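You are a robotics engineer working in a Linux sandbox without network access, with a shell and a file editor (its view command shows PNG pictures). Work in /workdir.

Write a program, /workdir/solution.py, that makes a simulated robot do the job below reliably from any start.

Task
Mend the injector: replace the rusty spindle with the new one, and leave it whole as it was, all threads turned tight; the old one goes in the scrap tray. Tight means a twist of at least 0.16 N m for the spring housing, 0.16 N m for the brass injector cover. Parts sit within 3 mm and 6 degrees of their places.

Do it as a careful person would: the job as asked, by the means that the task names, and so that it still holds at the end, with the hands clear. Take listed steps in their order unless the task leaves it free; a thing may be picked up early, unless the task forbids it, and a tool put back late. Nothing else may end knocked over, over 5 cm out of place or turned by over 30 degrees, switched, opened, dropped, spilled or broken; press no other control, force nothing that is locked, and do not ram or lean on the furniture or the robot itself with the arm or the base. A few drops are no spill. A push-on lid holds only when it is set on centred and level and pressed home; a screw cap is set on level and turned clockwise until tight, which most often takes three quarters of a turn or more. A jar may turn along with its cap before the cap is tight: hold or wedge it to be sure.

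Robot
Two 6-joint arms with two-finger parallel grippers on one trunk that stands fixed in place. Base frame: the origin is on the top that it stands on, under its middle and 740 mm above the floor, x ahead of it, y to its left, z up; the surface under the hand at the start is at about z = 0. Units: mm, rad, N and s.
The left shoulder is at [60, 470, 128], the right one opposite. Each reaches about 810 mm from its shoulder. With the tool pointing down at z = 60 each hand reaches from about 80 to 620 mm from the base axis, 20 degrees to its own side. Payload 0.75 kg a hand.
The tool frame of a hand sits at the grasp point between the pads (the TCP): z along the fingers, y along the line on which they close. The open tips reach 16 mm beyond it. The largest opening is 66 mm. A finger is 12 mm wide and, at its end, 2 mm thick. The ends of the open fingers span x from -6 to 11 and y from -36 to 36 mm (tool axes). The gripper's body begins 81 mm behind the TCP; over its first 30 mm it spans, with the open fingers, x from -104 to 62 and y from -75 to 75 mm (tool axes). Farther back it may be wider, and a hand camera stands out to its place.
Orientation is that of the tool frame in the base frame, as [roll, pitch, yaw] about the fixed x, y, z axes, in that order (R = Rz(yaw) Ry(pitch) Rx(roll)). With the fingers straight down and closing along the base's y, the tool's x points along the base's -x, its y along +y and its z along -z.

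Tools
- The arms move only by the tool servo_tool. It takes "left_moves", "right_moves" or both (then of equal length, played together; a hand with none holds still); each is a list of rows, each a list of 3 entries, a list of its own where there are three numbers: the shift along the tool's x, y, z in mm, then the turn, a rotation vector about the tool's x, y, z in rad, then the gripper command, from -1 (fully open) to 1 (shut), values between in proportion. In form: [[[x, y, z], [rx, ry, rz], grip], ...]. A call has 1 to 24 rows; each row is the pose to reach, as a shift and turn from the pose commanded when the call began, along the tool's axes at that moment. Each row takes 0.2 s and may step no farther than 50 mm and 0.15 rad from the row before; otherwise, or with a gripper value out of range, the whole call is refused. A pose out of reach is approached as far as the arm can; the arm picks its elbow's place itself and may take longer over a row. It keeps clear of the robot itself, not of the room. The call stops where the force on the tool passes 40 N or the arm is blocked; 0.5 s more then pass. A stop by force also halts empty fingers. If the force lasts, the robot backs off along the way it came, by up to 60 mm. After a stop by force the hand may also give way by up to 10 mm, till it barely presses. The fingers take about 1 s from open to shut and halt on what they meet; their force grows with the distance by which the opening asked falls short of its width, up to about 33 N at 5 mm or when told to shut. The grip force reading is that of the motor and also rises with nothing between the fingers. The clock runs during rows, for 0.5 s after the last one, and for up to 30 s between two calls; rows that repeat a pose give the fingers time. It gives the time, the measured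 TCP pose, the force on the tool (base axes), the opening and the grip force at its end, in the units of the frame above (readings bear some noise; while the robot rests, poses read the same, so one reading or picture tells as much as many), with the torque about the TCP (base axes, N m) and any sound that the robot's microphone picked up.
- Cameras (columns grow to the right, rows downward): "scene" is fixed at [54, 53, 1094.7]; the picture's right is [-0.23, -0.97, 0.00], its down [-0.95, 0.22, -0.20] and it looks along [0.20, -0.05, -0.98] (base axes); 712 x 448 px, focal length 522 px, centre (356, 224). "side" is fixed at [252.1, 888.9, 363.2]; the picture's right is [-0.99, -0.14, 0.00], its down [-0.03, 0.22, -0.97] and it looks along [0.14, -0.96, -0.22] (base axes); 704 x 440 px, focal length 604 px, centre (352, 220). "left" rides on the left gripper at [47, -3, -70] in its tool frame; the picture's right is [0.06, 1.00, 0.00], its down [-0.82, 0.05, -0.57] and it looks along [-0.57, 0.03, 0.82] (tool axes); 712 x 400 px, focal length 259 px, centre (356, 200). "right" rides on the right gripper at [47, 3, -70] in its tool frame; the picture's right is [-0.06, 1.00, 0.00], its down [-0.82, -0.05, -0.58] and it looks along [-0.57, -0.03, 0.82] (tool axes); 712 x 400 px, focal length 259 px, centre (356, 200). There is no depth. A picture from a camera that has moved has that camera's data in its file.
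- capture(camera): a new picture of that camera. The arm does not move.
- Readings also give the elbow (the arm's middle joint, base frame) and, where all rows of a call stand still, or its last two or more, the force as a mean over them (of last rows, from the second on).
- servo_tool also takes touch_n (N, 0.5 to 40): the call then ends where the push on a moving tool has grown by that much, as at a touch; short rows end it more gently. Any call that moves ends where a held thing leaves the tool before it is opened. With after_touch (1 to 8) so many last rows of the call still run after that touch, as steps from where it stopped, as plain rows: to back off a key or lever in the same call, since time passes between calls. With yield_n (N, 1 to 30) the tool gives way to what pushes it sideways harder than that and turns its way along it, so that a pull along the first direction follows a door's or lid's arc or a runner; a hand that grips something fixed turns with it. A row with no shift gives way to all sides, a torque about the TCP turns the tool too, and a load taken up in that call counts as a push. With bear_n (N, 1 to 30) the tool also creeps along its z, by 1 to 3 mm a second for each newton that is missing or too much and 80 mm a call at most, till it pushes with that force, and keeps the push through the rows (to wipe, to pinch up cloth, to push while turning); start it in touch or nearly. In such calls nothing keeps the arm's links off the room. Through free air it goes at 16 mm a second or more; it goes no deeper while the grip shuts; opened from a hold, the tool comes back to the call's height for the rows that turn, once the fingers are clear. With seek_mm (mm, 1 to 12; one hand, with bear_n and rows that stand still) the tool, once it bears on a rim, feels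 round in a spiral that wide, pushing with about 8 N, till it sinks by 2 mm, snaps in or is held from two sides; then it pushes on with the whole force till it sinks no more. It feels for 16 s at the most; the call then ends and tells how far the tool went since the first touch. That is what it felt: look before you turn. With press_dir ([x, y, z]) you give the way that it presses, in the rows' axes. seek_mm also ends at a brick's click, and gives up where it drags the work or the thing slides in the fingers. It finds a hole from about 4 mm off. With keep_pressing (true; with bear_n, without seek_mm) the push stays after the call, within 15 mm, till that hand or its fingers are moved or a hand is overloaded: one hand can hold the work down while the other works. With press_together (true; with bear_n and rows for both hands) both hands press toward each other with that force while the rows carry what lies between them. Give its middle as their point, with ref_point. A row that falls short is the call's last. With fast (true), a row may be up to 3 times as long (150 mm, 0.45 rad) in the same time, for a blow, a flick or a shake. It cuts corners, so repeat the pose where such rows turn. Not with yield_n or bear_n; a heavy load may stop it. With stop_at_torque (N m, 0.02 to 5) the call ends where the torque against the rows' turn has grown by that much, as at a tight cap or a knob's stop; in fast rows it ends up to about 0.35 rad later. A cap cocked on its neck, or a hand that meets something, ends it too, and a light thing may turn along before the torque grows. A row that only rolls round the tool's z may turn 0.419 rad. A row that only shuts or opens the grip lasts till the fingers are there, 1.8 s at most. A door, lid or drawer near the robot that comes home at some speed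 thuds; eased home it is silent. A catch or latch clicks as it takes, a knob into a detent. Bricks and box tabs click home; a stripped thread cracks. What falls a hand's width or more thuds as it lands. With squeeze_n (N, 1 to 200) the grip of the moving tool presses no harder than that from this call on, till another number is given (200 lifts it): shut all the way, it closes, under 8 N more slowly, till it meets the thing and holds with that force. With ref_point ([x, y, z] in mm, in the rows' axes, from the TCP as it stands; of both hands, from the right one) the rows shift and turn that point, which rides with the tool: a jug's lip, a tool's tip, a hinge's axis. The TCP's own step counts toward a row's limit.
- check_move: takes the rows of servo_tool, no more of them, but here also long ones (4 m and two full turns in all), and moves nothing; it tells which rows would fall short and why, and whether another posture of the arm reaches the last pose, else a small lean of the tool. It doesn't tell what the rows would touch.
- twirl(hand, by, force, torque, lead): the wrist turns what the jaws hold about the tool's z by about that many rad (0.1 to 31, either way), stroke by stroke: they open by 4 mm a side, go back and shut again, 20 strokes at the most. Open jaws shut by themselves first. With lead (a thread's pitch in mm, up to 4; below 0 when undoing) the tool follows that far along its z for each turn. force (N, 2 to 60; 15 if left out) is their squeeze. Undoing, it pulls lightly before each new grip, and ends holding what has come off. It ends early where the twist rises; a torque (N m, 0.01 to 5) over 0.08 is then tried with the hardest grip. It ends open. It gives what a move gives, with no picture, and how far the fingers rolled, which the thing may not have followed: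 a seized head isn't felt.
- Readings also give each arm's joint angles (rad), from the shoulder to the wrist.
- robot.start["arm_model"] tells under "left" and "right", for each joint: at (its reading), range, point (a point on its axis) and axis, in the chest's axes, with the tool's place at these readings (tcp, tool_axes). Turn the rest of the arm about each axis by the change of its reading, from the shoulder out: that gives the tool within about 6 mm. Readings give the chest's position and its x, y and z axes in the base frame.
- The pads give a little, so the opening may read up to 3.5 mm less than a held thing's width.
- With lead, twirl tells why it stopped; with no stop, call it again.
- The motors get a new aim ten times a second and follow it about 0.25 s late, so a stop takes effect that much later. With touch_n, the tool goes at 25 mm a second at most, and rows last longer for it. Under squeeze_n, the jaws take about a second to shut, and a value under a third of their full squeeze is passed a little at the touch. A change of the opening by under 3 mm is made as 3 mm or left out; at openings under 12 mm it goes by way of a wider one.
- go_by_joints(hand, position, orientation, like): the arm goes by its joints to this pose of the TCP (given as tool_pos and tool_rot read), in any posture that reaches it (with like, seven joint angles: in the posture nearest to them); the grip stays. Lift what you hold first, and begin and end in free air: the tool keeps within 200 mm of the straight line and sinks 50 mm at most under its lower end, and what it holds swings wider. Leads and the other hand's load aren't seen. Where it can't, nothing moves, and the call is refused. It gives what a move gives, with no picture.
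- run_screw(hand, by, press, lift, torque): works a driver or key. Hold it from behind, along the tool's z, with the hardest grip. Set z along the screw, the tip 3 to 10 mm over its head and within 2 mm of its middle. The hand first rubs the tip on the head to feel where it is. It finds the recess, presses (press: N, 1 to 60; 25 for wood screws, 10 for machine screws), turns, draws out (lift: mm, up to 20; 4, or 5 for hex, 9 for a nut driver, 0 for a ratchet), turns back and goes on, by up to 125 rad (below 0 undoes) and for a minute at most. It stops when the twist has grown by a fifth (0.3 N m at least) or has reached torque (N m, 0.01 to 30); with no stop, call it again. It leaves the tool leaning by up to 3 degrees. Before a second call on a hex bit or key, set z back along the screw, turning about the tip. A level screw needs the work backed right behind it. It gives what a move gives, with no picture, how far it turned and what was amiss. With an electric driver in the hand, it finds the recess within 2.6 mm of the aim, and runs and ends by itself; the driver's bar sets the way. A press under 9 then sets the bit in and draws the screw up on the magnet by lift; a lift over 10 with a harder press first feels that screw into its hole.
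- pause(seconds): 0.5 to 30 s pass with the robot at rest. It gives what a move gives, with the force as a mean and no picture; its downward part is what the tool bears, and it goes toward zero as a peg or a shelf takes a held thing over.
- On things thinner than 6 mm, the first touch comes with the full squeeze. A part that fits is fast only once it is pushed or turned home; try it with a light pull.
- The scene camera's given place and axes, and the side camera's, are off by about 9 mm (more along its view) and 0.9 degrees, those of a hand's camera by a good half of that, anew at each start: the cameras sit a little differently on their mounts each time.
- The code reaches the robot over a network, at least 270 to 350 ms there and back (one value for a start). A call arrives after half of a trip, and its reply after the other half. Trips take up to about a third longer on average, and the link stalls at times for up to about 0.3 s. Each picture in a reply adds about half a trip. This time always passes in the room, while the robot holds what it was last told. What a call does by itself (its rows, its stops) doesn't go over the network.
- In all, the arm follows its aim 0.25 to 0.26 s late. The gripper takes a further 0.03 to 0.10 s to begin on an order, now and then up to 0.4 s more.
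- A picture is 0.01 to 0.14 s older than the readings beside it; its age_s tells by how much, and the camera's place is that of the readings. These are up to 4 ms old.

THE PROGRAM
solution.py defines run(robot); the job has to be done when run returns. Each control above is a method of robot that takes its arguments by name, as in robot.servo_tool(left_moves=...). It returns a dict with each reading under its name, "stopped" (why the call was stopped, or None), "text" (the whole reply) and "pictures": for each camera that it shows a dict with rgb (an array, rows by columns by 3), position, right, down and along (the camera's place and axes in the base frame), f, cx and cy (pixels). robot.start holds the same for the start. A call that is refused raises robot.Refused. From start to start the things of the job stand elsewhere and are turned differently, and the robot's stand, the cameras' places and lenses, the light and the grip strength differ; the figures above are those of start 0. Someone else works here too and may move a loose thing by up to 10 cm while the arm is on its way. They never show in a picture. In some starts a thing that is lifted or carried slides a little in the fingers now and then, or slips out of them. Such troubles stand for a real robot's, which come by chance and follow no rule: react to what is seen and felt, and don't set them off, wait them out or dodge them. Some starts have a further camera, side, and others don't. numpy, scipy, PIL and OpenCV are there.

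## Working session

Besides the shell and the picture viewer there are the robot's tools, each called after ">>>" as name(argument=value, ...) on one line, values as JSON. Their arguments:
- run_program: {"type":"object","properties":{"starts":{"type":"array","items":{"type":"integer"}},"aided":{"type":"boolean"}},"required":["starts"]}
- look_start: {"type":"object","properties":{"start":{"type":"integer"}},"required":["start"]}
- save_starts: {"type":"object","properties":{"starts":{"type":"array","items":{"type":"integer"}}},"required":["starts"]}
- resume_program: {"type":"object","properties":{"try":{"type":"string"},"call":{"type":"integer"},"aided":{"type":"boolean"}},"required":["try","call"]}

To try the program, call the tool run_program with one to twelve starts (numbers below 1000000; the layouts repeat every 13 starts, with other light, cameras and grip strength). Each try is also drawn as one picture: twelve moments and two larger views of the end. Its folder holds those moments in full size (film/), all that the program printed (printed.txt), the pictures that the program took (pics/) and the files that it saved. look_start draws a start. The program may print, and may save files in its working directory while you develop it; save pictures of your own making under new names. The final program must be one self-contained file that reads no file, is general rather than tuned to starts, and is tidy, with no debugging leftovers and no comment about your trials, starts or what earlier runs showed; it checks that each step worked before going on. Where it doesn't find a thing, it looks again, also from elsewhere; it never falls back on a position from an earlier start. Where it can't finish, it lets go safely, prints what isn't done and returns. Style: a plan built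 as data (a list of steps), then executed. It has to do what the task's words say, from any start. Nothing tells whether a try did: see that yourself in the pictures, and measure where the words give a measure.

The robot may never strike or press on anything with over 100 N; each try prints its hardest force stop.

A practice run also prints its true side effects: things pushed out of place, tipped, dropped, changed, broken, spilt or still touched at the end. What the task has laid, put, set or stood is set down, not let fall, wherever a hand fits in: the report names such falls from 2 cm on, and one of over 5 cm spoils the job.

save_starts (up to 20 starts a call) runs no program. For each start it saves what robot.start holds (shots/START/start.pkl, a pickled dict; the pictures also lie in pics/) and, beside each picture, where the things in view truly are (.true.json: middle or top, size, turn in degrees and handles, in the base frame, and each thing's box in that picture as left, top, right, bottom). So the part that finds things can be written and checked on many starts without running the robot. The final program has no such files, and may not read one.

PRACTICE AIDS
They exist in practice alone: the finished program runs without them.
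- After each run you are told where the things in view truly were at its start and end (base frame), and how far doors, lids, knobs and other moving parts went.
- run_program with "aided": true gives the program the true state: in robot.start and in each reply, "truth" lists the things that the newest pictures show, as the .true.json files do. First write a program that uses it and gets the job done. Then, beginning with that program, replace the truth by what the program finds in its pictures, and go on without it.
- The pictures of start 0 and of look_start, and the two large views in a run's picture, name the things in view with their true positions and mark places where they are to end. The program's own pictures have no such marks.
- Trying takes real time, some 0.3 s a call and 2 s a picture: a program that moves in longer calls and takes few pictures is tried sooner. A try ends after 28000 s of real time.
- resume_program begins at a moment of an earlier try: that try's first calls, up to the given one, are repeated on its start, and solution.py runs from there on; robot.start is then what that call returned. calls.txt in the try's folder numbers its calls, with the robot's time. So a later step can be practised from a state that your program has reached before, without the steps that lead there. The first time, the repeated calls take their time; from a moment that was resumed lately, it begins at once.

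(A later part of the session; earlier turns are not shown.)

```bash
cd /workdir; sed -n 1,260p src/70_bench.py
```

```text
# ---------------------------------------------------------------- seeing and handling

# Joint angles from which the hand camera sees the bench, and those of an idle arm.
FAN = [(-0.25, -0.3, 1.55, 0, 1.9, 0), (-0.7, -0.6, 1.75, 0, 2.0, 0), (-1.28, -0.35, 1.6, 0, 2.1, 0),
       (-1.3, -0.1, 1.35, 0, 1.9, -0.9), (-1.25, 0.25, 0.9, 0.3, 1.85, -1.3), (-1.3, 0.35, 0.7, 0, 2.1, 0),
       (-0.95, 0.3, 0.8, 0, 2.0, 0.8), (-0.8, 0.1, 1.1, -0.15, 1.6, 1.9), (-0.45, -0.1, 1.35, 0.3, 1.65, 1.6),
       (-0.8, -0.2, 1.45, 0, 2.1, 0), (-0.65, -0.3, 1.3, -0.4, 2.1, -0.3)]
IDLE = (0, -0.45, 1.5, 0, 2.0, 0)
FAN_HEIGHT = 320.0
SEARCH_HEIGHT = 170.0  # clear of whatever else stands on the bench


class Bench:
    """What is known of the things on the bench, and the moves that find, take and place them.

    arms[0] is the arm that works on the injector; arm is the one in use.  part is what that one holds, grip
    tells how, first_hold is how it was taken, and bias is the error in depth that the camera makes on it."""

    def __init__(self, robot):
        self.arms = [Arm(robot, side) for side in ("left", "right")]
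        self.poses = {}
        self.last_seen = {}
        self.survey_views = []
        self.bare = self.aim = None
        self.part = self.grip = self.first_hold = self.bias = None

    def solids(self, *without):
        return Solids(ROBOT_PIECES + [pose.outer(piece) for thing, pose in self.poses.items()
                                      if thing not in without for piece in thing.pieces])

    def seat(self, part, height=None):
        """The part's pose on the injector's axis: where it comes to rest by itself, or at a height."""
        rest = part.seat + THREAD_LENGTH * part.threaded
        return standing(*self.poses[STAND].p[:2], rest if height is None else height)

    def on_injector(self, thing):
        foot = self.poses[thing].p
        return length(foot[:2] - self.poses[STAND].p[:2]) < 8 and foot[2] > 50

    # -- moving

    def space(self):
        load = self.grip.hold.outer(self.part.skin()) if self.part else ()
        return Space(self.arm, self.solids(self.part), max(self.arm.width, self.arm.opening), load)

    def rise(self):
        for _ in range(3):
            goal = self.space().above(self.arm.tool)
            if goal.p[2] < self.arm.tool.p[2] + 1:
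                break
            self.arm.glide(goal.moved(EZ * (6 if self.part else 2)), 8)

    def travel(self, goal):
        self.rise()
        path = self.space().route(goal)
        if path is None:
            raise Trouble(f"there is no clear way for the {self.arm.side} arm")
        self.arm.follow(path, 20 if self.part else 32)

    def open_wide(self):
        if not self.part and self.arm.opening < FULL_OPENING:
            self.rise()
            self.arm.grip(FULL_OPENING)

    def go_home(self):
        self.open_wide()
        self.travel(self.arm.posture(IDLE))

    def use(self, arm):
        """Put an arm to work and the other one out of its way."""
        if arm is not self.arm:
            self.go_home()
            self.arm = arm
        if arm.wood is None:
            arm.glide(arm.tool.moved(EZ * max(FAN_HEIGHT - arm.tool.p[2], 1)), 25)
            views = self.survey_views + self.fan()
            if not calibrate(arm, views):
                raise Trouble(f"the {arm.side} camera cannot make out the bench")
            self.survey_views = views

    # -- looking

    def fan(self):
        self.open_wide()
        views = []
        for q in FAN:
            self.travel(self.arm.posture(q))
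            views.append(self.arm.look())
        return views

    def look_around(self, target, height, count, lean_cost=500):
        self.open_wide()
        tools = self.space().viewpoints(target, height, count, lean_cost)
        views = []
        for tool in tools[::-1] if self.arm.q[5] > 0 else tools:
            self.rise()
            if self.space().route(tool) is not None:
                self.travel(tool)
                views.append(self.arm.look())
        return views

    def refit(self, thing, views, slack):
        """Correct a thing's pose by the views, if they show it about there."""
        fit = fit_resting(thing, self.poses[thing], views, self.solids(thing), slack)
        trace("refit", thing.name, fit.pose.p, fit.pose.p - self.poses[thing].p, fit.support, fit.extent)
        if fit.support > SEEN:
            self.poses[thing] = fit.pose
        return fit.support > SEEN

    def lose(self, thing):
        self.last_seen[thing] = thing.middle(self.poses.pop(thing))

    def fallen_poses(self, part, views):
        """Where the views suggest that a part has fallen into the tray or onto the injector."""
        guesses = [self.seat(part)]
        for holder in filter(self.poses.get, LEDGES):
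            places = self.poses[holder].outer(LEDGES[holder])
            guesses += edged_poses(part, part.rests, views, self.solids(part, holder), places)
        hanging = edged_poses(part, part.hangings, views, self.solids(part, STAND), self.poses[STAND].outer(SNAGS))
        return guesses + [fit_askew(part, pose, views, self.solids(part)).pose for pose in hanging]

    def search(self, thing, views, centre, radius, ruled_out=(), least=LIKELY):
        """Look for a thing within about a radius of a centre; tells how well the views show it, or 0."""
        if not views:
            return 0.0
        solids = self.solids(thing)
        guesses = tinted_poses(thing, thing.rests, views, solids, centre, radius)
        if thing in self.poses:
            guesses.append(self.poses[thing])
        if thing in self.last_seen and isinstance(thing, Part):
            guesses += self.fallen_poses(thing, views)
        guesses = [pose for pose in guesses if any(arm.faces(thing.middle(pose)) for arm in self.arms)
                   and all(length(thing.middle(pose) - place) > 15 for place in ruled_out)]
        merit, pose = best_of(thing, guesses, views, solids)
        if merit < least:
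            return 0.0
        if isinstance(thing, Part) and thing.threaded:
            here, there = (knurl_shown(thing, way, views, solids) for way in (pose, thing.flipped(pose)))
            trace("knurl", here, there)
            pose = thing.flipped(pose) if there > max(0.05, 2 * here) else pose
        self.poses[thing] = pose
        return merit

    def look_closely(self, thing, pose, height=TRAVEL_FLOOR + 20, count=3, lean_cost=500):
        top = pose.outer(np.vstack(thing.pieces)).max(0)[2]
        return self.look_around(np.r_[thing.middle(pose)[:2], top], max(top + 22, height), count, lean_cost)

    def sweeps(self, centre):
        """New views from ever farther round a centre, each lot with the radius that it covers."""
        yield self.look_around(centre, SEARCH_HEIGHT, 4, 100), 170
        yield [view for yaw in YAWS[::4]
               for view in self.look_around(centre + 150 * heading(yaw), SEARCH_HEIGHT, 2, 200)], 380
        for arm in [self.arm] if self.part else self.arms:
            self.use(arm)
            yield self.fan(), 650

    def find(self, thing):
        """Unless its place is known, look for a thing from where it was last seen, and check it from close by."""
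        if thing in self.poses:
            return
        centre = np.r_[self.last_seen.get(thing, self.poses[STAND].p)[:2], 0]
        views, ruled_out, most, best = [], [], SEEN, None
        for more, radius in self.sweeps(centre):
            self.notice(more)
            views += more
            unchecked = []
            for _ in range(3):
                if not self.search(thing, views, centre, radius, ruled_out + unchecked):
                    break
                guess = self.poses.pop(thing)
                place = thing.middle(guess)
                nearby = length(place - centre) < 250
                close = self.look_closely(thing, guess, TRAVEL_FLOOR + 20 if nearby else SEARCH_HEIGHT, 4, 150)
                self.poses[thing] = guess
                merit = self.search(thing, close, place, 70)
                if merit > SURE:
                    return
                pose = self.poses.pop(thing)
                if merit > most and nearby:
                    most, best = merit, pose
                (ruled_out if close else unchecked).append(place)
        if not best:
            raise Trouble(f"the {thing.name} is nowhere to be seen")
        self.poses[thing] = best

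    def notice(self, views):
        """Follow the loose things that the views show to have been moved."""
        for thing, pose in list(self.poses.items()):
            if views and thing not in (STAND, self.part) and not self.on_injector(thing):
                fit = fit_resting(thing, pose, views, self.solids(thing), 2, rounds=3)
                trace("notice", thing.name, fit.support, fit.extent)
                if fit.extent > 100 and fit.support < SEEN - 0.1:
                    self.search(thing, views, thing.middle(pose), 140 + thing.height, least=CERTAIN)

    def inspect(self, thing):
        """Make sure from close by that a thing is where it is thought to be; gives the views."""
        views = self.look_closely(thing, self.poses[thing])
        if not views or not self.refit(thing, views, 3):
            self.lose(thing)
            raise Trouble(f"the {thing.name} is not where it was")
        self.notice(views)
        return views

    # -- holding

    def hold(self, part, grip):
        self.part, self.grip, self.first_hold, self.bias = part, grip, grip.hold, np.zeros(3)

    def drop_if_gone(self):
        """Forget the held part if it has left the fingers."""
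        if self.part and self.arm.width < 0.5 * self.grip.width:
            self.poses[self.part] = self.arm.tool @ self.grip.hold
            self.lose(self.part)
            self.part = None

    def check_grip(self):
        part = self.part
        self.drop_if_gone()
        if not self.part:
            raise Trouble(f"the {part.name} has left the fingers")

    def hold_seen(self):
        """The part's pose in the tool frame as a new picture shows it, or None.  It may have pivoted or slid down."""
        view, solids, hold = self.arm.look(), self.solids(self.part), self.grip.hold
        pad = view.tool @ Pose(self.grip.pad, np.eye(3))

        def fitted(start, pivot=0.0, slide=0.0, freedom=(2, 0.7, 2, 0.02, 0.06, 0)):
            guess = pad @ Pose(np.zeros(3), about_y(pivot)) @ start.moved(self.bias - self.grip.pad)
            return fit_outline(self.part.shape, guess.moved(-slide * EZ), [view], solids, Pose(pad.p, guess.R), freedom)

        def best(fits, default, support, evidence):
            better = [fit for fit in fits if fit.support > support and fit.evidence > default.evidence + evidence]
            return max(better, key=lambda fit: fit.evidence, default=default)

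        kept, slides = fitted(hold), np.arange(4, self.part.height / 2.2, 5)
        near = [fitted(hold, -0.12), fitted(hold, 0.12), fitted(self.first_hold),
                fitted(hold, freedom=(4, 0.7, 7, 0.02, 0.2, 0))]
        fit = best(near, kept, kept.support + 0.04, 0.025)
        if fit.support < CERTAIN or fit.evidence < LIKELY:
            far = np.vstack([grid(spread(1.8, 0.2), [0]), grid(spread(0.2, 0.2), slides)])
            wide = [fitted(hold, pivot, slide, (3, 0.7, 3, 0.02, 0.08, 0)) for pivot, slide in far]
            trace("swung", fit.support, fit.evidence, max((round(f.evidence, 2), round(f.support, 2), k) for k, f in enumerate(wide)))
            fit = best(wide, fit, CERTAIN, 0.1)
        trace("measure", self.part.name, (view.tool.inverse() @ fit.pose).p - self.bias, np.degrees(turn_of((view.tool.inverse() @ fit.pose).R @ self.grip.hold.R.T)), [round(f.support, 2) for f in [fit, kept] + near], fit.extent)
        return view.tool.inverse() @ fit.pose if fit.support > SEEN - 0.1 else None

    def measure(self):
        """See how the part sits in the fingers now."""
        self.check_grip()
        seen = self.hold_seen()
        if seen:
            self.grip = replace(self.grip, hold=seen.moved(-self.bias))
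        self.poses[self.part] = self.arm.tool @ self.grip.hold

    def tool_for(self, pose):
        """The tool pose that puts the held part at a pose."""
        return pose @ self.grip.hold.inverse()
```

```bash
cd /workdir; sed -n 261,490p src/70_bench.py
```

```text
    # -- taking

    def picking(self, part, arm, solids):
        """The station where a loose part rests."""
        pose = self.poses[part]
        alike = [pose, part.flipped(pose)] if part.plain_ring and is_lying(pose) else [pose]
        return Station(arm, solids, [spin for way in alike for spin in spins(way, ROLLS)])

    def reach_round(self, part, tool, grip):
        """Bring the open fingers down round a part, following it in the picture."""
        arm, self.aim = self.arm, tool
        self.travel(self.space().above(tool))
        arm.grip(grip.opening)
        top = self.poses[part].outer(part.skin()).max(0)[2]
        for rise in (top + 6 - tool.outer(arm.TIP)[2], 0):
            arm.glide(tool.moved(EZ * rise), 8)
            pad = self.poses[part].inner(tool.outer(grip.pad))
            if not self.refit(part, [arm.look()], 1.5):
                self.lose(part)
                raise Trouble(f"the {part.name} is no longer there")
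            tool = tool.moved(self.poses[part].outer(pad) - tool.outer(grip.pad))
            arm.settle(tool.moved(EZ * rise), grip.pad, across=1.0)
        if length(arm.tool.outer(grip.pad) - tool.outer(grip.pad)) > 5:
            raise Trouble(f"the fingers cannot get round the {part.name}")

    def close_on(self, part, grip):
        self.arm.grip(0)
        trace("closed", part.name, self.arm.width)
        if abs(self.arm.width + 1 - grip.width) > 3.5:
            raise Trouble(f"the fingers did not close properly on the {part.name}")

    def take(self, part, goals):
        """Take a loose part up with a grip that suits one of the goal poses."""
        self.inspect(part)
        arm, solids = self.arm, self.solids(part)
        start = self.picking(part, arm, solids)
        grip = best_grip(part.grips, start, Station(arm, solids, goals, FELT))[1]
        if not grip:
            raise Trouble(f"there is no way to take the {part.name}")
        trace("  way", arm.side, grip.handicap, start.cost(grip), arm.joints(start.pose(grip) @ grip.hold.inverse()))
        self.reach_round(part, start.pose(grip) @ grip.hold.inverse(), grip)
        known = arm.tool.inner(part.middle(self.poses[part]))
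        self.close_on(part, grip)
        self.hold(part, grip)
        seen = self.hold_seen()
        if seen:
            sight = unit(known - arm.mount.p)
            self.bias = sight * np.clip(sight @ (part.middle(seen) - known), -3, 3)
            self.grip = replace(grip, hold=seen.moved(-self.bias))
            trace("bias", part.name, self.bias, part.middle(seen) - known)
        self.rise()
        self.measure()

    # -- placing

    def placing(self, goals):
        return Station(self.arm, self.solids(self.part), goals, FELT)

    def carry(self, goals):
        """Carry the part to above the goal pose that suits the hand best, and tell which one that is."""
        station = self.placing(goals)
        if station.cost(self.grip) == np.inf:
            raise Trouble(f"the hand has no room to place the {self.part.name}")
        goal = station.pose(self.grip)
        self.aim = self.tool_for(goal)
        self.travel(self.space().above(self.aim))
        self.measure()
        return goal

    def let_go(self):
        self.poses[self.part] = self.arm.tool @ self.grip.hold
        self.part = None
        self.arm.relax()
        self.arm.grip(self.grip.opening)

    def set_down(self, goals, holder=None):
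        """Set the part down gently in one of the goal poses, which may be in a holder."""
        arm, part = self.arm, self.part
        goal = self.carry(goals)
        if holder and not self.refit(holder, [arm.look()], 2):
            self.lose(holder)
            raise Trouble(f"the {holder.name} is no longer there")
        arm.glide(self.tool_for(goal.moved(18 * EZ)), 10)
        arm.settle(self.tool_for(goal.moved(10 * EZ)), self.grip.hold.p, across=2.0, along=2.0)
        arm.lower(self.tool_for(goal), 2.5)
        self.check_grip()
        trace("down", part.name, arm.tool.outer(self.grip.hold.p) - goal.p)
        self.let_go()
        place = np.r_[part.middle(self.poses[part])[:2], 0]
        self.poses[part] = max((rest.moved(place) for rest in part.rests), key=lambda rest: rest.axis @ goal.axis)
        self.rise()

    def free_spots(self, part, arm):
        """Bare places within an arm's reach, the handiest first."""
        points, room = self.bare
        gaps = self.solids(part).distance(points + 20 * EZ)
        x, y, _ = arm.base().inner(points).T
        reach = np.hypot(x, y)
        usable = (gaps > 28) & (reach < REACH) & (np.abs(np.arctan2(y, x)) < JOINT_HIGH[0] - 0.04)
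        merit = (1.5 * np.minimum(gaps, 80) + 0.5 * np.minimum(room, 70) - 0.5 * length(points - self.poses[STAND].p)
                 + 0.7 * np.minimum(reach, 300) - 0.5 * np.maximum(reach, 480))
        if NEW_SPINDLE in self.poses and part is not NEW_SPINDLE:
            merit += 0.7 * np.minimum(length(points - self.poses[NEW_SPINDLE].p), 220)
        spots = []
        for point in points[usable][np.argsort(-merit[usable])]:
            if all(length(point - spot) > 22 for spot in spots):
                spots.append(point)
        return spots

    def resting_places(self, part, rests, arm, cost_of, count=8):
        """Sets of like poses in which a part can rest on the handiest free places, the cheapest first."""
        solids, skin, options = self.solids(part), part.skin(), []
        for spot in self.free_spots(part, arm):
            choices = [spins(rest.moved(spot)) for rest in rests if solids.distance(rest.outer(skin) + spot).min() > 15]
            costs = [cost_of(poses) for poses in choices]
            if min(costs, default=np.inf) < np.inf:
                options.append((min(costs) + 2.4 * len(options) / count, choices[np.argmin(costs)]))
            if len(options) == count:
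                break
        return [poses for _, poses in sorted(options, key=lambda option: option[0])]

    def leaves_room(self, part, pose):
        """Whether the new spindle can still be taken to its seat while a part rests at a pose."""
        if part is NEW_SPINDLE or NEW_SPINDLE not in self.poses or self.on_injector(NEW_SPINDLE):
            return True
        mounted = [other for other in INJECTOR_PARTS if other in self.poses and self.on_injector(other)]
        solids = Solids(self.solids(NEW_SPINDLE, part, *mounted).pieces + [pose.outer(piece) for piece in part.pieces])
        start = Station(self.arms[0], solids, spins(self.poses[NEW_SPINDLE]))
        end = Station(self.arms[0], solids, spins(self.seat(NEW_SPINDLE)), FELT)
        return best_grip(NEW_SPINDLE.grips, start, end)[1] is not None

    def parking(self, part, grip):
        """Poses on a free place in which the hand can leave a part; standing, if it can."""
        solids = self.solids(part)

        def cost_of(poses):
            return Station(self.arm, solids, poses, FELT).cost(grip)

        ways = [part.rests[:1]] * part.stands_firm + [part.rests[1::2], part.leanings]
        for rests, arm in itertools.product(ways, (self.arms[0], self.arm)):
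            places = self.resting_places(part, rests, arm, cost_of)
            if places:
                return next((poses for poses in places if self.leaves_room(part, poses[0])), places[0])
        raise Trouble(f"there is no free place for the {part.name}")

    def park(self, goals=None):
        """Leave the held part in one of the goal poses, or else on a free place, and see where it stays."""
        part = self.part
        self.set_down(goals or self.parking(part, self.grip))
        if not self.refit(part, [self.arm.look()], 3):
            self.inspect(part)

    def shift(self, part, onward):
        """Leave a loose part on another place, if either arm can do so; onward gives the later cost of a place."""
        solids = self.solids(part)
        for arm in self.arms:
            start = self.picking(part, arm, solids)
            grips = sorted(part.grips, key=lambda grip: grip.handicap + start.cost(grip))[:20]

            def both_moves(poses):
                cost = best_grip(grips, start, Station(arm, solids, poses, FELT))[0]
                return cost + EASY * is_toppled(part, poses[0]) + onward(poses) if cost < np.inf else cost

            rests = part.rests[:part.stands_firm] + part.rests[1::2]
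            places = self.resting_places(part, rests, self.arms[0], both_moves, 20)
            if places:
                trace("relay", part.name, arm.side, places[0][0].p, places[0][0].axis, both_moves(places[0]))
                self.use(arm)
                self.take(part, places[0])
                self.park(places[0])
                return True
        return False

    def make_room(self, part):
        """Move a loose part that keeps both hands from another one; tells whether that was done."""
        middle = part.middle(self.poses[part])
        for other, pose in list(self.poses.items()):
            loose = isinstance(other, Part) and other not in (part, RUSTY_SPINDLE) and not self.on_injector(other)
            if loose and length(other.middle(pose) - middle) < 150:
                starts = [self.picking(part, arm, self.solids(part, other)) for arm in self.arms]
                if (any(start.cost(grip) < np.inf for grip in part.grips for start in starts)
                        and self.shift(other, lambda poses: max(40 - length(poses[0].p - middle) / 4, 0))):
                    return True
        return False

    def bring_near(self, part, goals, receiver, gone=()):
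        """See to it that an arm can take a part to one of the goal poses, once the things named as gone are so.

        Where that is hard, the part is first set down elsewhere; one that has toppled is stood up."""
        if self.part:
            self.park()
        self.find(part)
        for _ in range(3):
            solids = self.solids(part, *gone)
            end = Station(receiver, solids, goals, FELT)
            direct = best_grip(part.grips, end, self.picking(part, receiver, solids))[0]
            direct += EASY * is_toppled(part, self.poses[part])

            def onward(poses):
                limit = min(direct - 5 - EASY * is_toppled(part, poses[0]), 1.2 * EASY)
                return best_grip(part.grips, end, Station(receiver, solids, poses), limit)[0]

            if direct < EASY:
                return
            if self.shift(part, onward):
                if not is_toppled(part, self.poses[part]):
                    return
            elif direct < np.inf:
                return
            elif not self.make_room(part):
                self.lose(part)
                raise Trouble(f"the {part.name} is out of reach")

    def fetch(self, part, goals, arms):
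        """Have a part in the hand of one of the arms, held so that it can go to one of the goal poses."""
        if self.part and self.arm in arms and self.placing(goals).cost(self.grip) < np.inf:
            return
        for arm in arms:
            end = Station(arm, self.solids(part), goals, FELT)
            if any(end.cost(grip) < np.inf for grip in part.grips):
                self.bring_near(part, goals, arm)
                self.use(arm)
                return self.take(part, goals)
        raise Trouble(f"no hand can bring the {part.name} to its place")
```

```bash
cd /workdir; cat src/80_job.py; cat dev/t35.py; cat dev/t0.py
```

```text
# ---------------------------------------------------------------- the steps of the job

SEATED = 2.5  # a part this near its seat sits on it
STROKE = 1.5  # the wrist turns this far either way
# Twists beyond the friction of the wrist, in N m: where the strokes end, what is aimed at, and what will do.
STOP_TWIST, FULL_TWIST, LEAST_TWIST = 0.2, 0.33, 0.2


class Job(Bench):
    """Each step can be begun again from wherever a trouble has left it."""

    def find_injector(self):
        for arm in self.arms:
            self.use(arm)
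            views, centre = self.survey_views, np.array([300, 0.25 * arm.shoulder[1]])
            for thing in (LEAFLET, TRAY):
                self.search(thing, views, centre, 550)
            solids = self.solids(STAND, COVER)
            guesses = tinted_poses(COVER, [standing(0, 0, COVER.seat)], views, solids, centre, 550, 12)
            guesses += [standing(*pose.p[:2], COVER.seat)
                        for pose in tinted_poses(STAND, STAND.rests, views, solids, centre, 550, 3)]
            merit, cover = best_of(COVER, guesses, views, solids)
            if merit > LIKELY:
                self.poses[COVER] = cover
                guesses = [rest.moved(cover.p * [1, 1, 0]) for rest in STAND.rests]
                merit, stand = best_of(STAND, guesses, views, self.solids(STAND))
                if merit > LIKELY:
                    self.poses[STAND] = stand
                    self.search(BLOCK, views, centre, 550)
                    return
        for arm in self.arms:
            arm.wood = None
        self.survey_views = []
        raise Trouble("the injector is nowhere to be seen")

    def survey(self):
        """Refine the working arm's calibration round the injector, and map what is there."""
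        centre = self.poses[STAND].p
        self.arms.sort(key=lambda arm: length(arm.shoulder - centre))
        self.use(self.arms[0])
        views = [view for view in self.survey_views if view.arm is self.arm]
        views += self.look_around(centre + 60 * EZ, 180, 7, 50)
        for yaw in YAWS[::8]:
            views += self.look_around(centre + 140 * heading(yaw + 1.5), 105, 1)
        if not calibrate(self.arm, views):
            raise Trouble("the close views of the bench do not agree")
        self.survey_views = views
        for thing in list(self.poses):
            if not self.refit(thing, views, 4):
                self.search(thing, views, centre, 550)
        for thing in (LEAFLET, TRAY, BLOCK, NEW_SPINDLE):
            if thing not in self.poses:
                self.search(thing, views, centre * [1, 0.5, 0], 330)
        for part in INJECTOR_PARTS:
            self.poses[part] = self.seat(part, part.seat)
        self.bare = bare_places(views, centre)

    def lay_ready(self, part):
        """Make sure that a new part lies where the working arm can take it to its seat."""
        self.bring_near(part, spins(self.seat(part)), self.arms[0], INJECTOR_PARTS)
        self.use(self.arms[0])
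        self.inspect(part)

    # -- threads

    def ready_to_turn(self, part):
        """Bring the fingers round a threaded part; tells the grip and the wrist angles that bound a stroke."""
        arm, grip = self.arms[0], part.grips[0]
        self.use(arm)
        self.inspect(part)
        pad = self.poses[part].outer([0, 0, part.holds[0]])
        x, y, _ = pad - arm.shoulder
        leans = [about_z(np.arctan2(y, x)) @ turn(EX * lean) @ DOWN for lean in sorted(spread(0.13, 0.005), key=abs)]
        tools = [Pose(pad - R @ grip.pad, R) for R in leans]
        tool = next((tool for tool in tools if within_limits(arm.joints(tool) * [1.002, 1, 1, 1, 1, 1])), None)
        if not tool:
            raise Trouble(f"the {part.name} is out of reach")
        self.reach_round(part, tool, grip)
        space = Space(arm, self.solids(part), grip.opening)
        blocked = [angle for angle in spread(STROKE, 0.25) if space.room(np.r_[arm.q[:5], angle]) < 0]
        low = max([-STROKE] + [angle + 0.25 for angle in blocked if angle < 0])
        high = min([STROKE] + [angle - 0.25 for angle in blocked if angle >= 0])
        if high - low < 0.5:
            raise Trouble(f"the hand has no room to turn the {part.name}")
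        return grip, low, high

    def comes_off(self, part, grip):
        """Pull lightly at a threaded part and see whether it comes up.  If it stays, the fingers go back round it."""
        arm, before, rest = self.arm, self.arm.tool, self.seat(part)
        arm.glide(before.moved(20 * EZ), 4, free=False)
        trace("pull", arm.tool.p - before.p)
        self.hold(part, replace(grip, hold=grip.hold.moved(EZ * (before.inner(rest.p) - grip.hold.p))))
        self.measure()
        trace("lifted", self.poses[part].p - rest.p)
        if self.poses[part].p[2] > rest.p[2] + 5:
            self.rise()
            self.measure()
            return True
        self.part, self.poses[part] = None, rest
        arm.grip(grip.opening)
        arm.glide(before, 4)
        return False

    def unscrew(self, part):
        """Undo a threaded part stroke by stroke, till a light pull lifts it off."""
        grip, low, high = self.ready_to_turn(part)
        arm, turned, needed = self.arm, 0.0, 2 * np.pi * THREAD_TURNS
        loose = self.poses[part].p[2] > self.seat(part).p[2] - 1.5
        if loose:
            self.close_on(part, grip)
            if self.comes_off(part, grip):
                return
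        while turned < 2 * needed:
            arm.roll(high)
            self.close_on(part, grip)
            stopped = arm.roll(low, **({"stop_at_torque": 0.4} if turned or loose else {}))
            turned += max(high - arm.q[5], 0.5)
            trace("stroke", turned, stopped, arm.twist(), arm.tool.p)
            if (stopped or turned > needed + 0.3) and self.comes_off(part, grip):
                return
            arm.grip(grip.opening)
        raise Trouble(f"the {part.name} does not come off")

    def draw_tight(self, high, friction):
        """Turn on in small steps till the twist is full; tells whether the thread has taken enough."""
        arm, twists = self.arm, [0.0, 0.0]
        while arm.q[5] < high and twists[-1] < FULL_TWIST and len(twists) < 40:
            arm.roll(arm.q[5] + arm.lag[5] + 0.025)
            twists.append(-arm.twist() - friction)
            trace("snug", arm.q[5], arm.lag[5], twists[-1])
        return sorted(twists)[-2] > LEAST_TWIST

    def tighten(self, part):
        """Screw a part down stroke by stroke till it stops, then draw it up tight."""
        self.find(part)
        if self.part or not self.on_injector(part):
            self.fit(part)
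        grip, low, high = self.ready_to_turn(part)
        arm, turned, stopped, tight, frictions = self.arm, 0.0, None, False, [0.1]
        while not tight and turned < 4 * np.pi * THREAD_TURNS:
            arm.roll(low)
            self.close_on(part, grip)
            if stopped:
                stopped, tight = None, self.draw_tight(high, np.median(frictions))
            else:
                stopped = arm.roll(high, 0.15, stop_at_torque=STOP_TWIST)
                frictions += [] if stopped else [-arm.twist()]
            turned += max(arm.q[5] - low, 1.0)
            trace("stroke", turned, stopped, arm.twist(), arm.tool.p)
            arm.grip(grip.opening)
        self.rise()
        if not tight:
            self.take(part, spins(self.seat(part)))
            raise Trouble(f"the thread of the {part.name} does not take")
        self.poses[part] = self.seat(part, part.seat)
        self.inspect(part)
        if abs(self.poses[part].p[2] - part.seat) > 2.5:
            raise Trouble(f"the {part.name} is not screwed home")

    # -- parts off and on

    def set_aside(self, part):
        """Take a part off the injector and stand it on a free place."""
        self.find(part)
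        if not self.part and self.on_injector(part):
            self.use(self.arms[0])
            if part.threaded and self.poses[part].p[2] < self.seat(part).p[2] + SEATED:
                self.unscrew(part)
            else:
                self.take(part, self.parking(part, part.grips[0]))
        if self.part:
            self.park()

    def tray_poses(self, part):
        floor = np.r_[self.poses[TRAY].p[:2], TRAY_FLOOR]
        return [part.resting(floor, about_z(yaw) @ about_y(tip)) for yaw in YAWS for tip in (-1.2, 1.2)]

    def in_tray(self, part):
        return np.all(np.abs(self.poses[TRAY].inner(part.middle(self.poses[part]))) < [59, 44, 28])

    def draw_out(self, part):
        """Take a part that is to be scrapped off the injector."""
        self.find(TRAY)
        self.find(part)
        if not self.part and self.on_injector(part):
            self.fetch(part, self.tray_poses(part), self.arms)

    def scrap(self, part):
        """Lay a part in the scrap tray."""
        self.find(TRAY)
        self.find(part)
        if self.part or not self.in_tray(part):
            self.fetch(part, self.tray_poses(part), self.arms)
            self.inspect(TRAY)
            self.set_down(self.tray_poses(part), TRAY)
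            self.lose(part)
            if not self.search(part, self.inspect(TRAY), self.last_seen[part], 150) or not self.in_tray(part):
                raise Trouble(f"the {part.name} is not in the tray")

    def fit(self, part):
        """Slide a part onto the injector's axis till it rests on its seat."""
        seat = self.seat(part)
        self.find(part)
        if self.part or length(self.poses[part].p - seat.p) > SEATED:
            self.fetch(part, spins(seat), self.arms[:1])
            self.slide_on(part, self.carry(spins(seat)))
        self.inspect(part)
        if length(self.poses[part].p - seat.p) > SEATED:
            raise Trouble(f"the {part.name} does not sit on its seat")

    def slide_on(self, part, seat):
        arm, rest = self.arm, seat.p[2]

        def at(height):
            return self.tool_for(seat.moved((height - rest) * EZ))

        arm.glide(at(part.mouth + 7), 6)
        self.measure()
        arm.settle(at(part.mouth + 3), self.grip.hold.p)
        trace("aligned", part.name, arm.tool.outer(self.grip.hold.p) - seat.p)
        if length((arm.tool.outer(self.grip.hold.p) - seat.p)[:2]) > 2.5:
            raise Trouble(f"the {part.name} cannot be lined up with its seat")
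        for height in np.arange(rest + 7, part.mouth - 3, 10)[::-1]:
            arm.glide(at(height), 2, free=False)
            trace("  want", height, arm.tool.outer(self.grip.hold.p) - seat.p * [1, 1, 0])
            if arm.tool.p[2] > at(height).p[2] + 8:
                break
            last = height < rest + 8
            arm.settle(at(height), self.grip.hold.p, across=0.6 if last and part.threaded else 1.4, along=4.0, lean=0.03, tries=3)
        else:
            arm.lower(at(rest), 2)
        self.measure()
        pose = self.poses[part]
        trace("inserted", part.name, pose.p - seat.p, pose.axis)
        if pose.p[2] > min(rest + 8, part.mouth - 4) or length(part.middle(pose) - part.middle(seat)) > 9:
            raise Trouble(f"the {part.name} did not slide on")
        self.let_go()
        self.poses[part] = seat
        self.rise()

    # -- getting clear

    def get_clear(self):
        """After a trouble: free the fingers unless they carry a part, lift the hand, and shun what it was after."""
        if self.aim:
            self.arm.shunned.append(self.aim)
            self.aim = None
        self.arm.grip(self.arm.opening)
        self.drop_if_gone()
        if not self.part and self.arm.opening == 0:
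            self.arm.grip(self.arm.width + PLAY)
        self.rise()

    def empty_hand(self):
        self.get_clear()
        if self.part:
            self.park()


# ---------------------------------------------------------------- the plan

@dataclass
class Step:
    """A step of the plan.  The steps after a vital one cannot be done without it."""
    title: str
    action: callable
    things: tuple = ()
    vital: bool = True


PLAN = [
    Step("find the injector", Job.find_injector),
    Step("survey the bench round it", Job.survey),
    Step("lay the new spindle ready", Job.lay_ready, (NEW_SPINDLE,)),
    Step("unscrew the cover and set it aside", Job.set_aside, (COVER,)),
    Step("unscrew the spring housing and set it aside", Job.set_aside, (HOUSING,)),
    Step("set the collar aside", Job.set_aside, (COLLAR,)),
    Step("set the spring aside", Job.set_aside, (SPRING,)),
    Step("draw the rusty spindle out", Job.draw_out, (RUSTY_SPINDLE,)),
    Step("lay the rusty spindle in the scrap tray", Job.scrap, (RUSTY_SPINDLE,), vital=False),
    Step("fit the new spindle", Job.fit, (NEW_SPINDLE,)),
    Step("fit the spring", Job.fit, (SPRING,)),
    Step("fit the collar", Job.fit, (COLLAR,)),
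    Step("fit the spring housing", Job.fit, (HOUSING,)),
    Step("tighten the spring housing", Job.tighten, (HOUSING,)),
    Step("fit the cover", Job.fit, (COVER,)),
    Step("tighten the cover", Job.tighten, (COVER,)),
]
LET_GO = Step("put down what the hand holds", Job.empty_hand)
WITHDRAW = Step("withdraw the hand", Job.go_home)
ATTEMPTS = 10


def run(robot):
    job = Job(robot)

    def done(step):
        for attempt in range(ATTEMPTS):
            try:
                trace("==", step.title, attempt, job.arm.reply["clock"])
                if attempt:
                    job.get_clear()
                step.action(job, *step.things)
                return True
            except Exception as trouble:
                print(f"Trouble in the step '{step.title}': {trouble}")
        return False

    undone = []
    for index, step in enumerate(PLAN):
        if not done(step):
            undone.append(step)
            if not done(LET_GO) or step.vital:
                undone += PLAN[index + 1:]
                break
    if not done(WITHDRAW):
        undone.append(WITHDRAW)
    print("Not done: " + "; ".join(step.title for step in undone) if undone else "The injector is mended.")
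# search on the first sweep after each loss
from t0 import *
import glob,re,os
sol.trace=lambda *a:None
cv2.setNumThreads(1)
runs=sys.argv[1:]
for run in [os.path.basename(d) for r in runs for d in sorted(glob.glob('/workdir/runs/'+r+'*'))]:
    if not os.path.exists(f'/workdir/runs/{run}/views.pkl'): continue
    D=pickle.load(open(f'/workdir/runs/{run}/views.pkl','rb'))
    L=open(f'/workdir/runs/{run}/log.txt',errors='ignore').read().split('\n')
    for n,l in enumerate(L):
        if not (l.startswith('!!') and ('forced drop' in l or 'held thing left' in l or 'no longer there' in l)): continue
        ids=[];name=None
        for m in L[n+1:]:
            if '[view' in m: ids.append(int(re.findall(r'\d+',m)[0]))
            if m.startswith('search'): name=m[7:m.index(' [')]; break
            if m.startswith('!!'): break
        if name not in THINGS or len(ids)!=4 or not isinstance(THINGS[name],Part): continue
        V=[mkview(D[i]) for i in ids]; j=jobat(V[-1]); part=THINGS[name]
        T=V[-1].truth; 
        if name not in T or STAND not in j.poses: continue
        off=j.poses[STAND].p-T['axis']; true=np.array(T[name]['centre'])+off*[1,1,0]
        # centre: where the views aim
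        A=sum(np.eye(3)-np.outer(v.tool.axis,v.tool.axis) for v in V); b=sum((np.eye(3)-np.outer(v.tool.axis,v.tool.axis))@v.tool.p for v in V)
        c=np.linalg.lstsq(A,b,rcond=None)[0]
        j.poses.pop(part,None); j.last_seen[part]=c; t=time.time()
        m=j.search(part,V,c*[1,1,0],170,least=0.01)
        p=j.poses.get(part)
        err=length(part.middle(p)-true) if p else -1
        print(f"{run} {ids[0]:4d} {name[:14]:14s} merit {m:.2f} err {err:5.1f} tilt {np.degrees(np.arccos(p.axis[2])) if p else -1:4.0f}/{T[name]['tilt']:3d} true {np.array(T[name]['centre'])-T['axis']} d {length((true-c)[:2]):.0f} {time.time()-t:.1f}s",'FALSE' if m>LIKELY and err>8 else 'miss' if m<=LIKELY else '',flush=True)
import sys,pickle,time,numpy as np,cv2
sys.path.insert(0,'/workdir/dev')
from sol import *
import sol
class A: pass
THINGS={t.name:t for t in (STAND,TRAY,BLOCK,LEAFLET,COVER,HOUSING,COLLAR,SPRING,RUSTY_SPINDLE,NEW_SPINDLE)}
def mkview(d):
    rgb=d['rgb'] if d['rgb'].ndim==3 else cv2.imdecode(d['rgb'],1)
    v=View(dict(rgb=rgb,f=d['f'],cx=rgb.shape[1]/2,cy=rgb.shape[0]/2),Pose(*d['cam']))
    v.tool=Pose(*d['tool']); v.hide_fingers(d['w']); v.tag=d['tag']; v.truth=d['truth']; v.w=d['w']; v.q=d['q']; v.d=d
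    v.arm=A(); v.arm.wood=d.get('wood'); v.poses={THINGS[n]:Pose(*p) for n,p in (d.get('poses') or {}).items()}
    return v
def rundir(run):
    import glob
    return run if '/' in run else '/workdir/runs/'+run
def load(run,sel=None):
    D=pickle.load(open(rundir(run)+'/views.pkl','rb'))
    return [mkview(d) for d in (D if sel is None else [D[i] for i in sel])]
class FakeRobot:
    def __init__(s): s.start=pickle.load(open('/workdir/shots/0/start.pkl','rb'))
def jobat(v):
    j=Job(FakeRobot()); j.arm=[a for a in j.arms if a.side==v.d['side']][0]
    j.arm.errors=v.d['errors']; j.arm.wood=v.d['wood']; j.arm.q=v.q; j.poses=dict(v.poses); j.arm.width=j.arm.opening=v.w
    if v.d['held']: j.part=THINGS[v.d['held'][0]]; j.grip=Grip(Pose(*v.d["held"][1:]),np.array(j.part.pads[0]),v.w+1,v.w+15,0); j.first_hold=j.grip.hold; j.bias=np.zeros(3)
    return j
NOTHING=Solids([drum(1,-900,-890)])
def crop(view,items,centre,half=60,sc=4,flip=True):
    c=np.round(view.project(np.array(centre,float))).astype(int)
    M=np.array([[sc,0,-(c[0]-half)*sc],[0,sc,-(c[1]-half)*sc]],float)
    im=cv2.warpAffine(view.rgb[...,::-1].copy(),M,(int(2*half*sc),int(2*half*sc)),flags=cv2.INTER_CUBIC)
    for k,(s,p) in enumerate(items):
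        _,px,_=traced(getattr(s,'shape',s),p,view,NOTHING)
        for u in px@M[:,:2].T+M[:,2]: cv2.circle(im,(int(round(u[0])),int(round(u[1]))),1,[(0,255,0),(255,0,255),(255,255,0),(0,0,255)][k%4],-1)
    return im[::-1,::-1].copy() if flip else im
def whole(view,overlay=True):
    im=view.rgb[...,::-1].copy()
    P=dict(view.poses)
    if view.d.get('held'): P[THINGS[view.d['held'][0]]]=view.tool@Pose(*view.d['held'][1:])
    if overlay:
        for t,p in P.items():
            S=Solids([drum(1,-900,-890)]+[pp.outer(c) for tt,pp in P.items() if tt is not t for c in tt.pieces])
            for u in traced(t.shape,p,view,S)[1][::2]: im[int(round(u[1])),int(round(u[0]))]=(0,255,0)
    return im[::-1,::-1].copy()
def sheet(ims,cols,out='/workdir/m0.png'):
    ims=list(ims)
    while len(ims)%cols: ims.append(np.zeros_like(ims[0]))
    cv2.imwrite(out,np.vstack([np.hstack(ims[i:i+cols]) for i in range(0,len(ims),cols)]))
def label(im,t):
    cv2.putText(im,str(t),(4,14),0,0.45,(0,255,255),1); return im
```

```bash
cd /workdir; cat dev/show.py | head -40; grep -n -E '^(==|!!|search|Trouble|Not)' runs/038_start100/log.txt | cut -c1-230 | head -50; python3 dev/t35.py 038_start100
```

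```text
from t0 import *
ids=[int(a) for a in sys.argv[2:]]
V=load(sys.argv[1],ids)
sheet([label(whole(v),f'{i} {v.tag} {v.d["clock"]}') for i,v in zip(ids,V)],2 if len(V)<7 else 3)
1:== find the injector 0 0.00
14:search leaflet [([446.0, 576.0, 132.0], 0.22, 0.2), ([481.0, 187.0, 132.0], 0.54, 0.52), ([460.0, 296.0, 133.0], 0.87, 0.84)]
15:search scrap tray [([355.0, -5.0, 15.0], 0.49, 0.48), ([323.0, -5.0, 13.0], 0.52, 0.51), ([339.0, -20.0, 13.0], 0.86, 0.84)]
16:search brass injector cover [([554.0, -125.0, 113.0], 0.28, 0.27), ([248.0, 201.0, 115.0], 0.78, 0.76), ([248.0, 201.0, 115.0], 0.78, 0.76)]
17:search injector [([248.0, 201.0, 47.0], 0.72, 0.71), ([248.0, 201.0, 47.0], 0.72, 0.71), ([248.0, 201.0, 47.0], 0.72, 0.71)]
18:search spindle block [([442.0, 102.0, 14.0], 0.39, 0.36), ([444.0, 100.0, 14.0], 0.45, 0.41), ([117.0, 90.0, 16.0], 0.8, 0.76)]
19:== survey the bench round it 0 37.70
36:search new spindle [([341.0, 366.0, 37.0], 0.15, 0.14), ([361.0, 320.0, 9.0], 0.29, 0.28), ([142.0, 45.0, 38.0], 0.61, 0.6)]
37:== lay the new spindle ready 0 93.50
46:== unscrew the cover and set it aside 0 116.30
79:!! Trouble in the step 'unscrew the cover and set it aside': forced drop
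80:== unscrew the cover and set it aside 1 222.70
89:search brass injector cover [([245.0, 197.0, 168.0], 0.32, 0.31), ([245.0, 197.0, 167.0], 0.32, 0.31), ([248.0, 201.0, 119.0], 0.74, 0.71)]
95:search brass injector cover [([166.0, 169.0, 25.0], 0.44, 0.35), ([248.0, 201.0, 119.0], 0.73, 0.7), ([248.0, 201.0, 119.0], 0.73, 0.7)]
122:== unscrew the spring housing and set it aside 0 328.70
156:!! Trouble in the step 'unscrew the spring housing and set it aside': forced drop
157:== unscrew the spring housing and set it aside 1 442.20
167:search spring housing [([257.0, 206.0, 154.0], 0.28, 0.26), ([257.0, 208.0, 161.0], 0.3, 0.29), ([401.0, 89.0, 19.0], 0.35, 0.31)]
185:search spring housing [([256.0, 206.0, 124.0], 0.3, 0.3), ([131.0, 524.0, 31.0], 0.38, 0.34), ([399.0, 91.0, 17.0], 0.32, 0.3)]
202:search spring housing [([630.0, 842.0, 18.0], 0.63, 0.44), ([629.0, -316.0, 18.0], 0.46, 0.45), ([632.0, 693.0, 18.0], 0.47, 0.4)]
204:search spring housing [([630.0, 842.0, 18.0], 0.63, 0.44), ([629.0, -316.0, 18.0], 0.46, 0.45), ([632.0, 693.0, 18.0], 0.47, 0.4)]
206:search spring housing [([630.0, 842.0, 18.0], 0.63, 0.44), ([629.0, -316.0, 18.0], 0.46, 0.45), ([632.0, 693.0, 18.0], 0.47, 0.4)]
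236:search spring housing [([608.0, 712.0, 17.0], 0.53, 0.43), ([632.0, 693.0, 18.0], 0.47, 0.4), ([631.0, 693.0, 19.0], 0.46, 0.4)]
238:search spring housing [([608.0, 712.0, 17.0], 0.53, 0.43), ([632.0, 693.0, 18.0], 0.47, 0.4), ([631.0, 693.0, 19.0], 0.46, 0.4)]
240:search spring housing [([608.0, 712.0, 17.0], 0.53, 0.43), ([632.0, 693.0, 18.0], 0.47, 0.4), ([631.0, 693.0, 19.0], 0.46, 0.4)]
242:!! Trouble in the step 'unscrew the spring housing and set it aside': the spring housing is nowhere to be seen
243:== unscrew the spring housing and set it aside 2 700.70
253:search spring housing [([250.0, 211.0, 124.0], 0.34, 0.32), ([253.0, 205.0, 139.0], 0.4, 0.26), ([253.0, 205.0, 139.0], 0.4, 0.31)]
271:search spring housing [([364.0, 283.0, 18.0], 0.14, 0.14), ([249.0, 205.0, 124.0], 0.31, 0.3), ([372.0, 270.0, 18.0], 0.15, 0.15)]
288:search spring housing [([632.0, -336.0, 18.0], 0.39, 0.38), ([623.0, -298.0, 18.0], 0.46, 0.45), ([615.0, -388.0, 19.0], 0.47, 0.46)]
290:search spring housing [([632.0, -336.0, 18.0], 0.39, 0.38), ([623.0, -298.0, 18.0], 0.46, 0.45), ([615.0, -388.0, 19.0], 0.47, 0.46)]
292:search spring housing [([632.0, -336.0, 18.0], 0.39, 0.38), ([623.0, -298.0, 18.0], 0.46, 0.45), ([615.0, -388.0, 19.0], 0.47, 0.46)]
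310:search spring housing [([253.0, 206.0, 141.0], 0.35, 0.35), ([622.0, -408.0, 18.0], 0.37, 0.36), ([625.0, -298.0, 20.0], 0.41, 0.4)]
316:search spring housing [([626.0, -307.0, 17.0], 0.47, 0.31), ([626.0, -307.0, 17.0], 0.47, 0.31), ([616.0, -368.0, 18.0], 0.31, 0.3)]
317:search spring housing [([639.0, -335.0, 17.0], 0.3, 0.29), ([253.0, 206.0, 141.0], 0.35, 0.35), ([622.0, -408.0, 18.0], 0.37, 0.36)]
318:!! Trouble in the step 'unscrew the spring housing and set it aside': the spring housing is nowhere to be seen
319:== unscrew the spring housing and set it aside 3 979.00
329:search spring housing [([253.0, 205.0, 138.0], 0.34, 0.25), ([253.0, 206.0, 138.0], 0.38, 0.26), ([251.0, 209.0, 125.0], 0.36, 0.34)]
347:search spring housing [([250.0, 206.0, 124.0], 0.29, 0.29), ([372.0, 269.0, 18.0], 0.15, 0.14), ([581.0, -169.0, 18.0], 0.61, 0.21)]
364:search spring housing [([629.0, -315.0, 18.0], 0.47, 0.45), ([616.0, -388.0, 19.0], 0.46, 0.45), ([622.0, -308.0, 18.0], 0.51, 0.5)]
366:search spring housing [([629.0, -315.0, 18.0], 0.47, 0.45), ([616.0, -388.0, 19.0], 0.46, 0.45), ([622.0, -308.0, 18.0], 0.51, 0.5)]
368:search spring housing [([629.0, -315.0, 18.0], 0.47, 0.45), ([616.0, -388.0, 19.0], 0.46, 0.45), ([622.0, -308.0, 18.0], 0.51, 0.5)]
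386:search spring housing [([254.0, 206.0, 142.0], 0.34, 0.34), ([623.0, -407.0, 18.0], 0.35, 0.34), ([618.0, -299.0, 16.0], 0.45, 0.44)]
392:search spring housing [([637.0, -293.0, 17.0], 0.26, 0.19), ([637.0, -309.0, 20.0], 0.3, 0.23), ([625.0, -298.0, 20.0], 0.32, 0.23)]
393:search spring housing [([638.0, -343.0, 17.0], 0.31, 0.3), ([254.0, 206.0, 142.0], 0.34, 0.34), ([623.0, -407.0, 18.0], 0.35, 0.34)]
394:!! Trouble in the step 'unscrew the spring housing and set it aside': the spring housing is nowhere to be seen
395:== unscrew the spring housing and set it aside 4 1248.60
405:search spring housing [([258.0, 196.0, 137.0], 0.26, 0.19), ([253.0, 205.0, 137.0], 0.37, 0.28), ([249.0, 215.0, 125.0], 0.35, 0.33)]
423:search spring housing [([253.0, 203.0, 141.0], 0.28, 0.17), ([248.0, 207.0, 124.0], 0.28, 0.28), ([367.0, 283.0, 17.0], 0.17, 0.16)]
440:search spring housing [([635.0, -340.0, 18.0], 0.39, 0.37), ([623.0, -298.0, 18.0], 0.47, 0.46), ([615.0, -388.0, 19.0], 0.47, 0.46)]
038_start100   30 brass injector merit 0.71 err   0.2 tilt    0/  0 true [  0.   0. 119.] d 3 3.4s 
038_start100   53 spring housing merit 0.34 err 180.8 tilt   90/ 11 true [  3.   3. 127.] d 2 3.3s miss
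```

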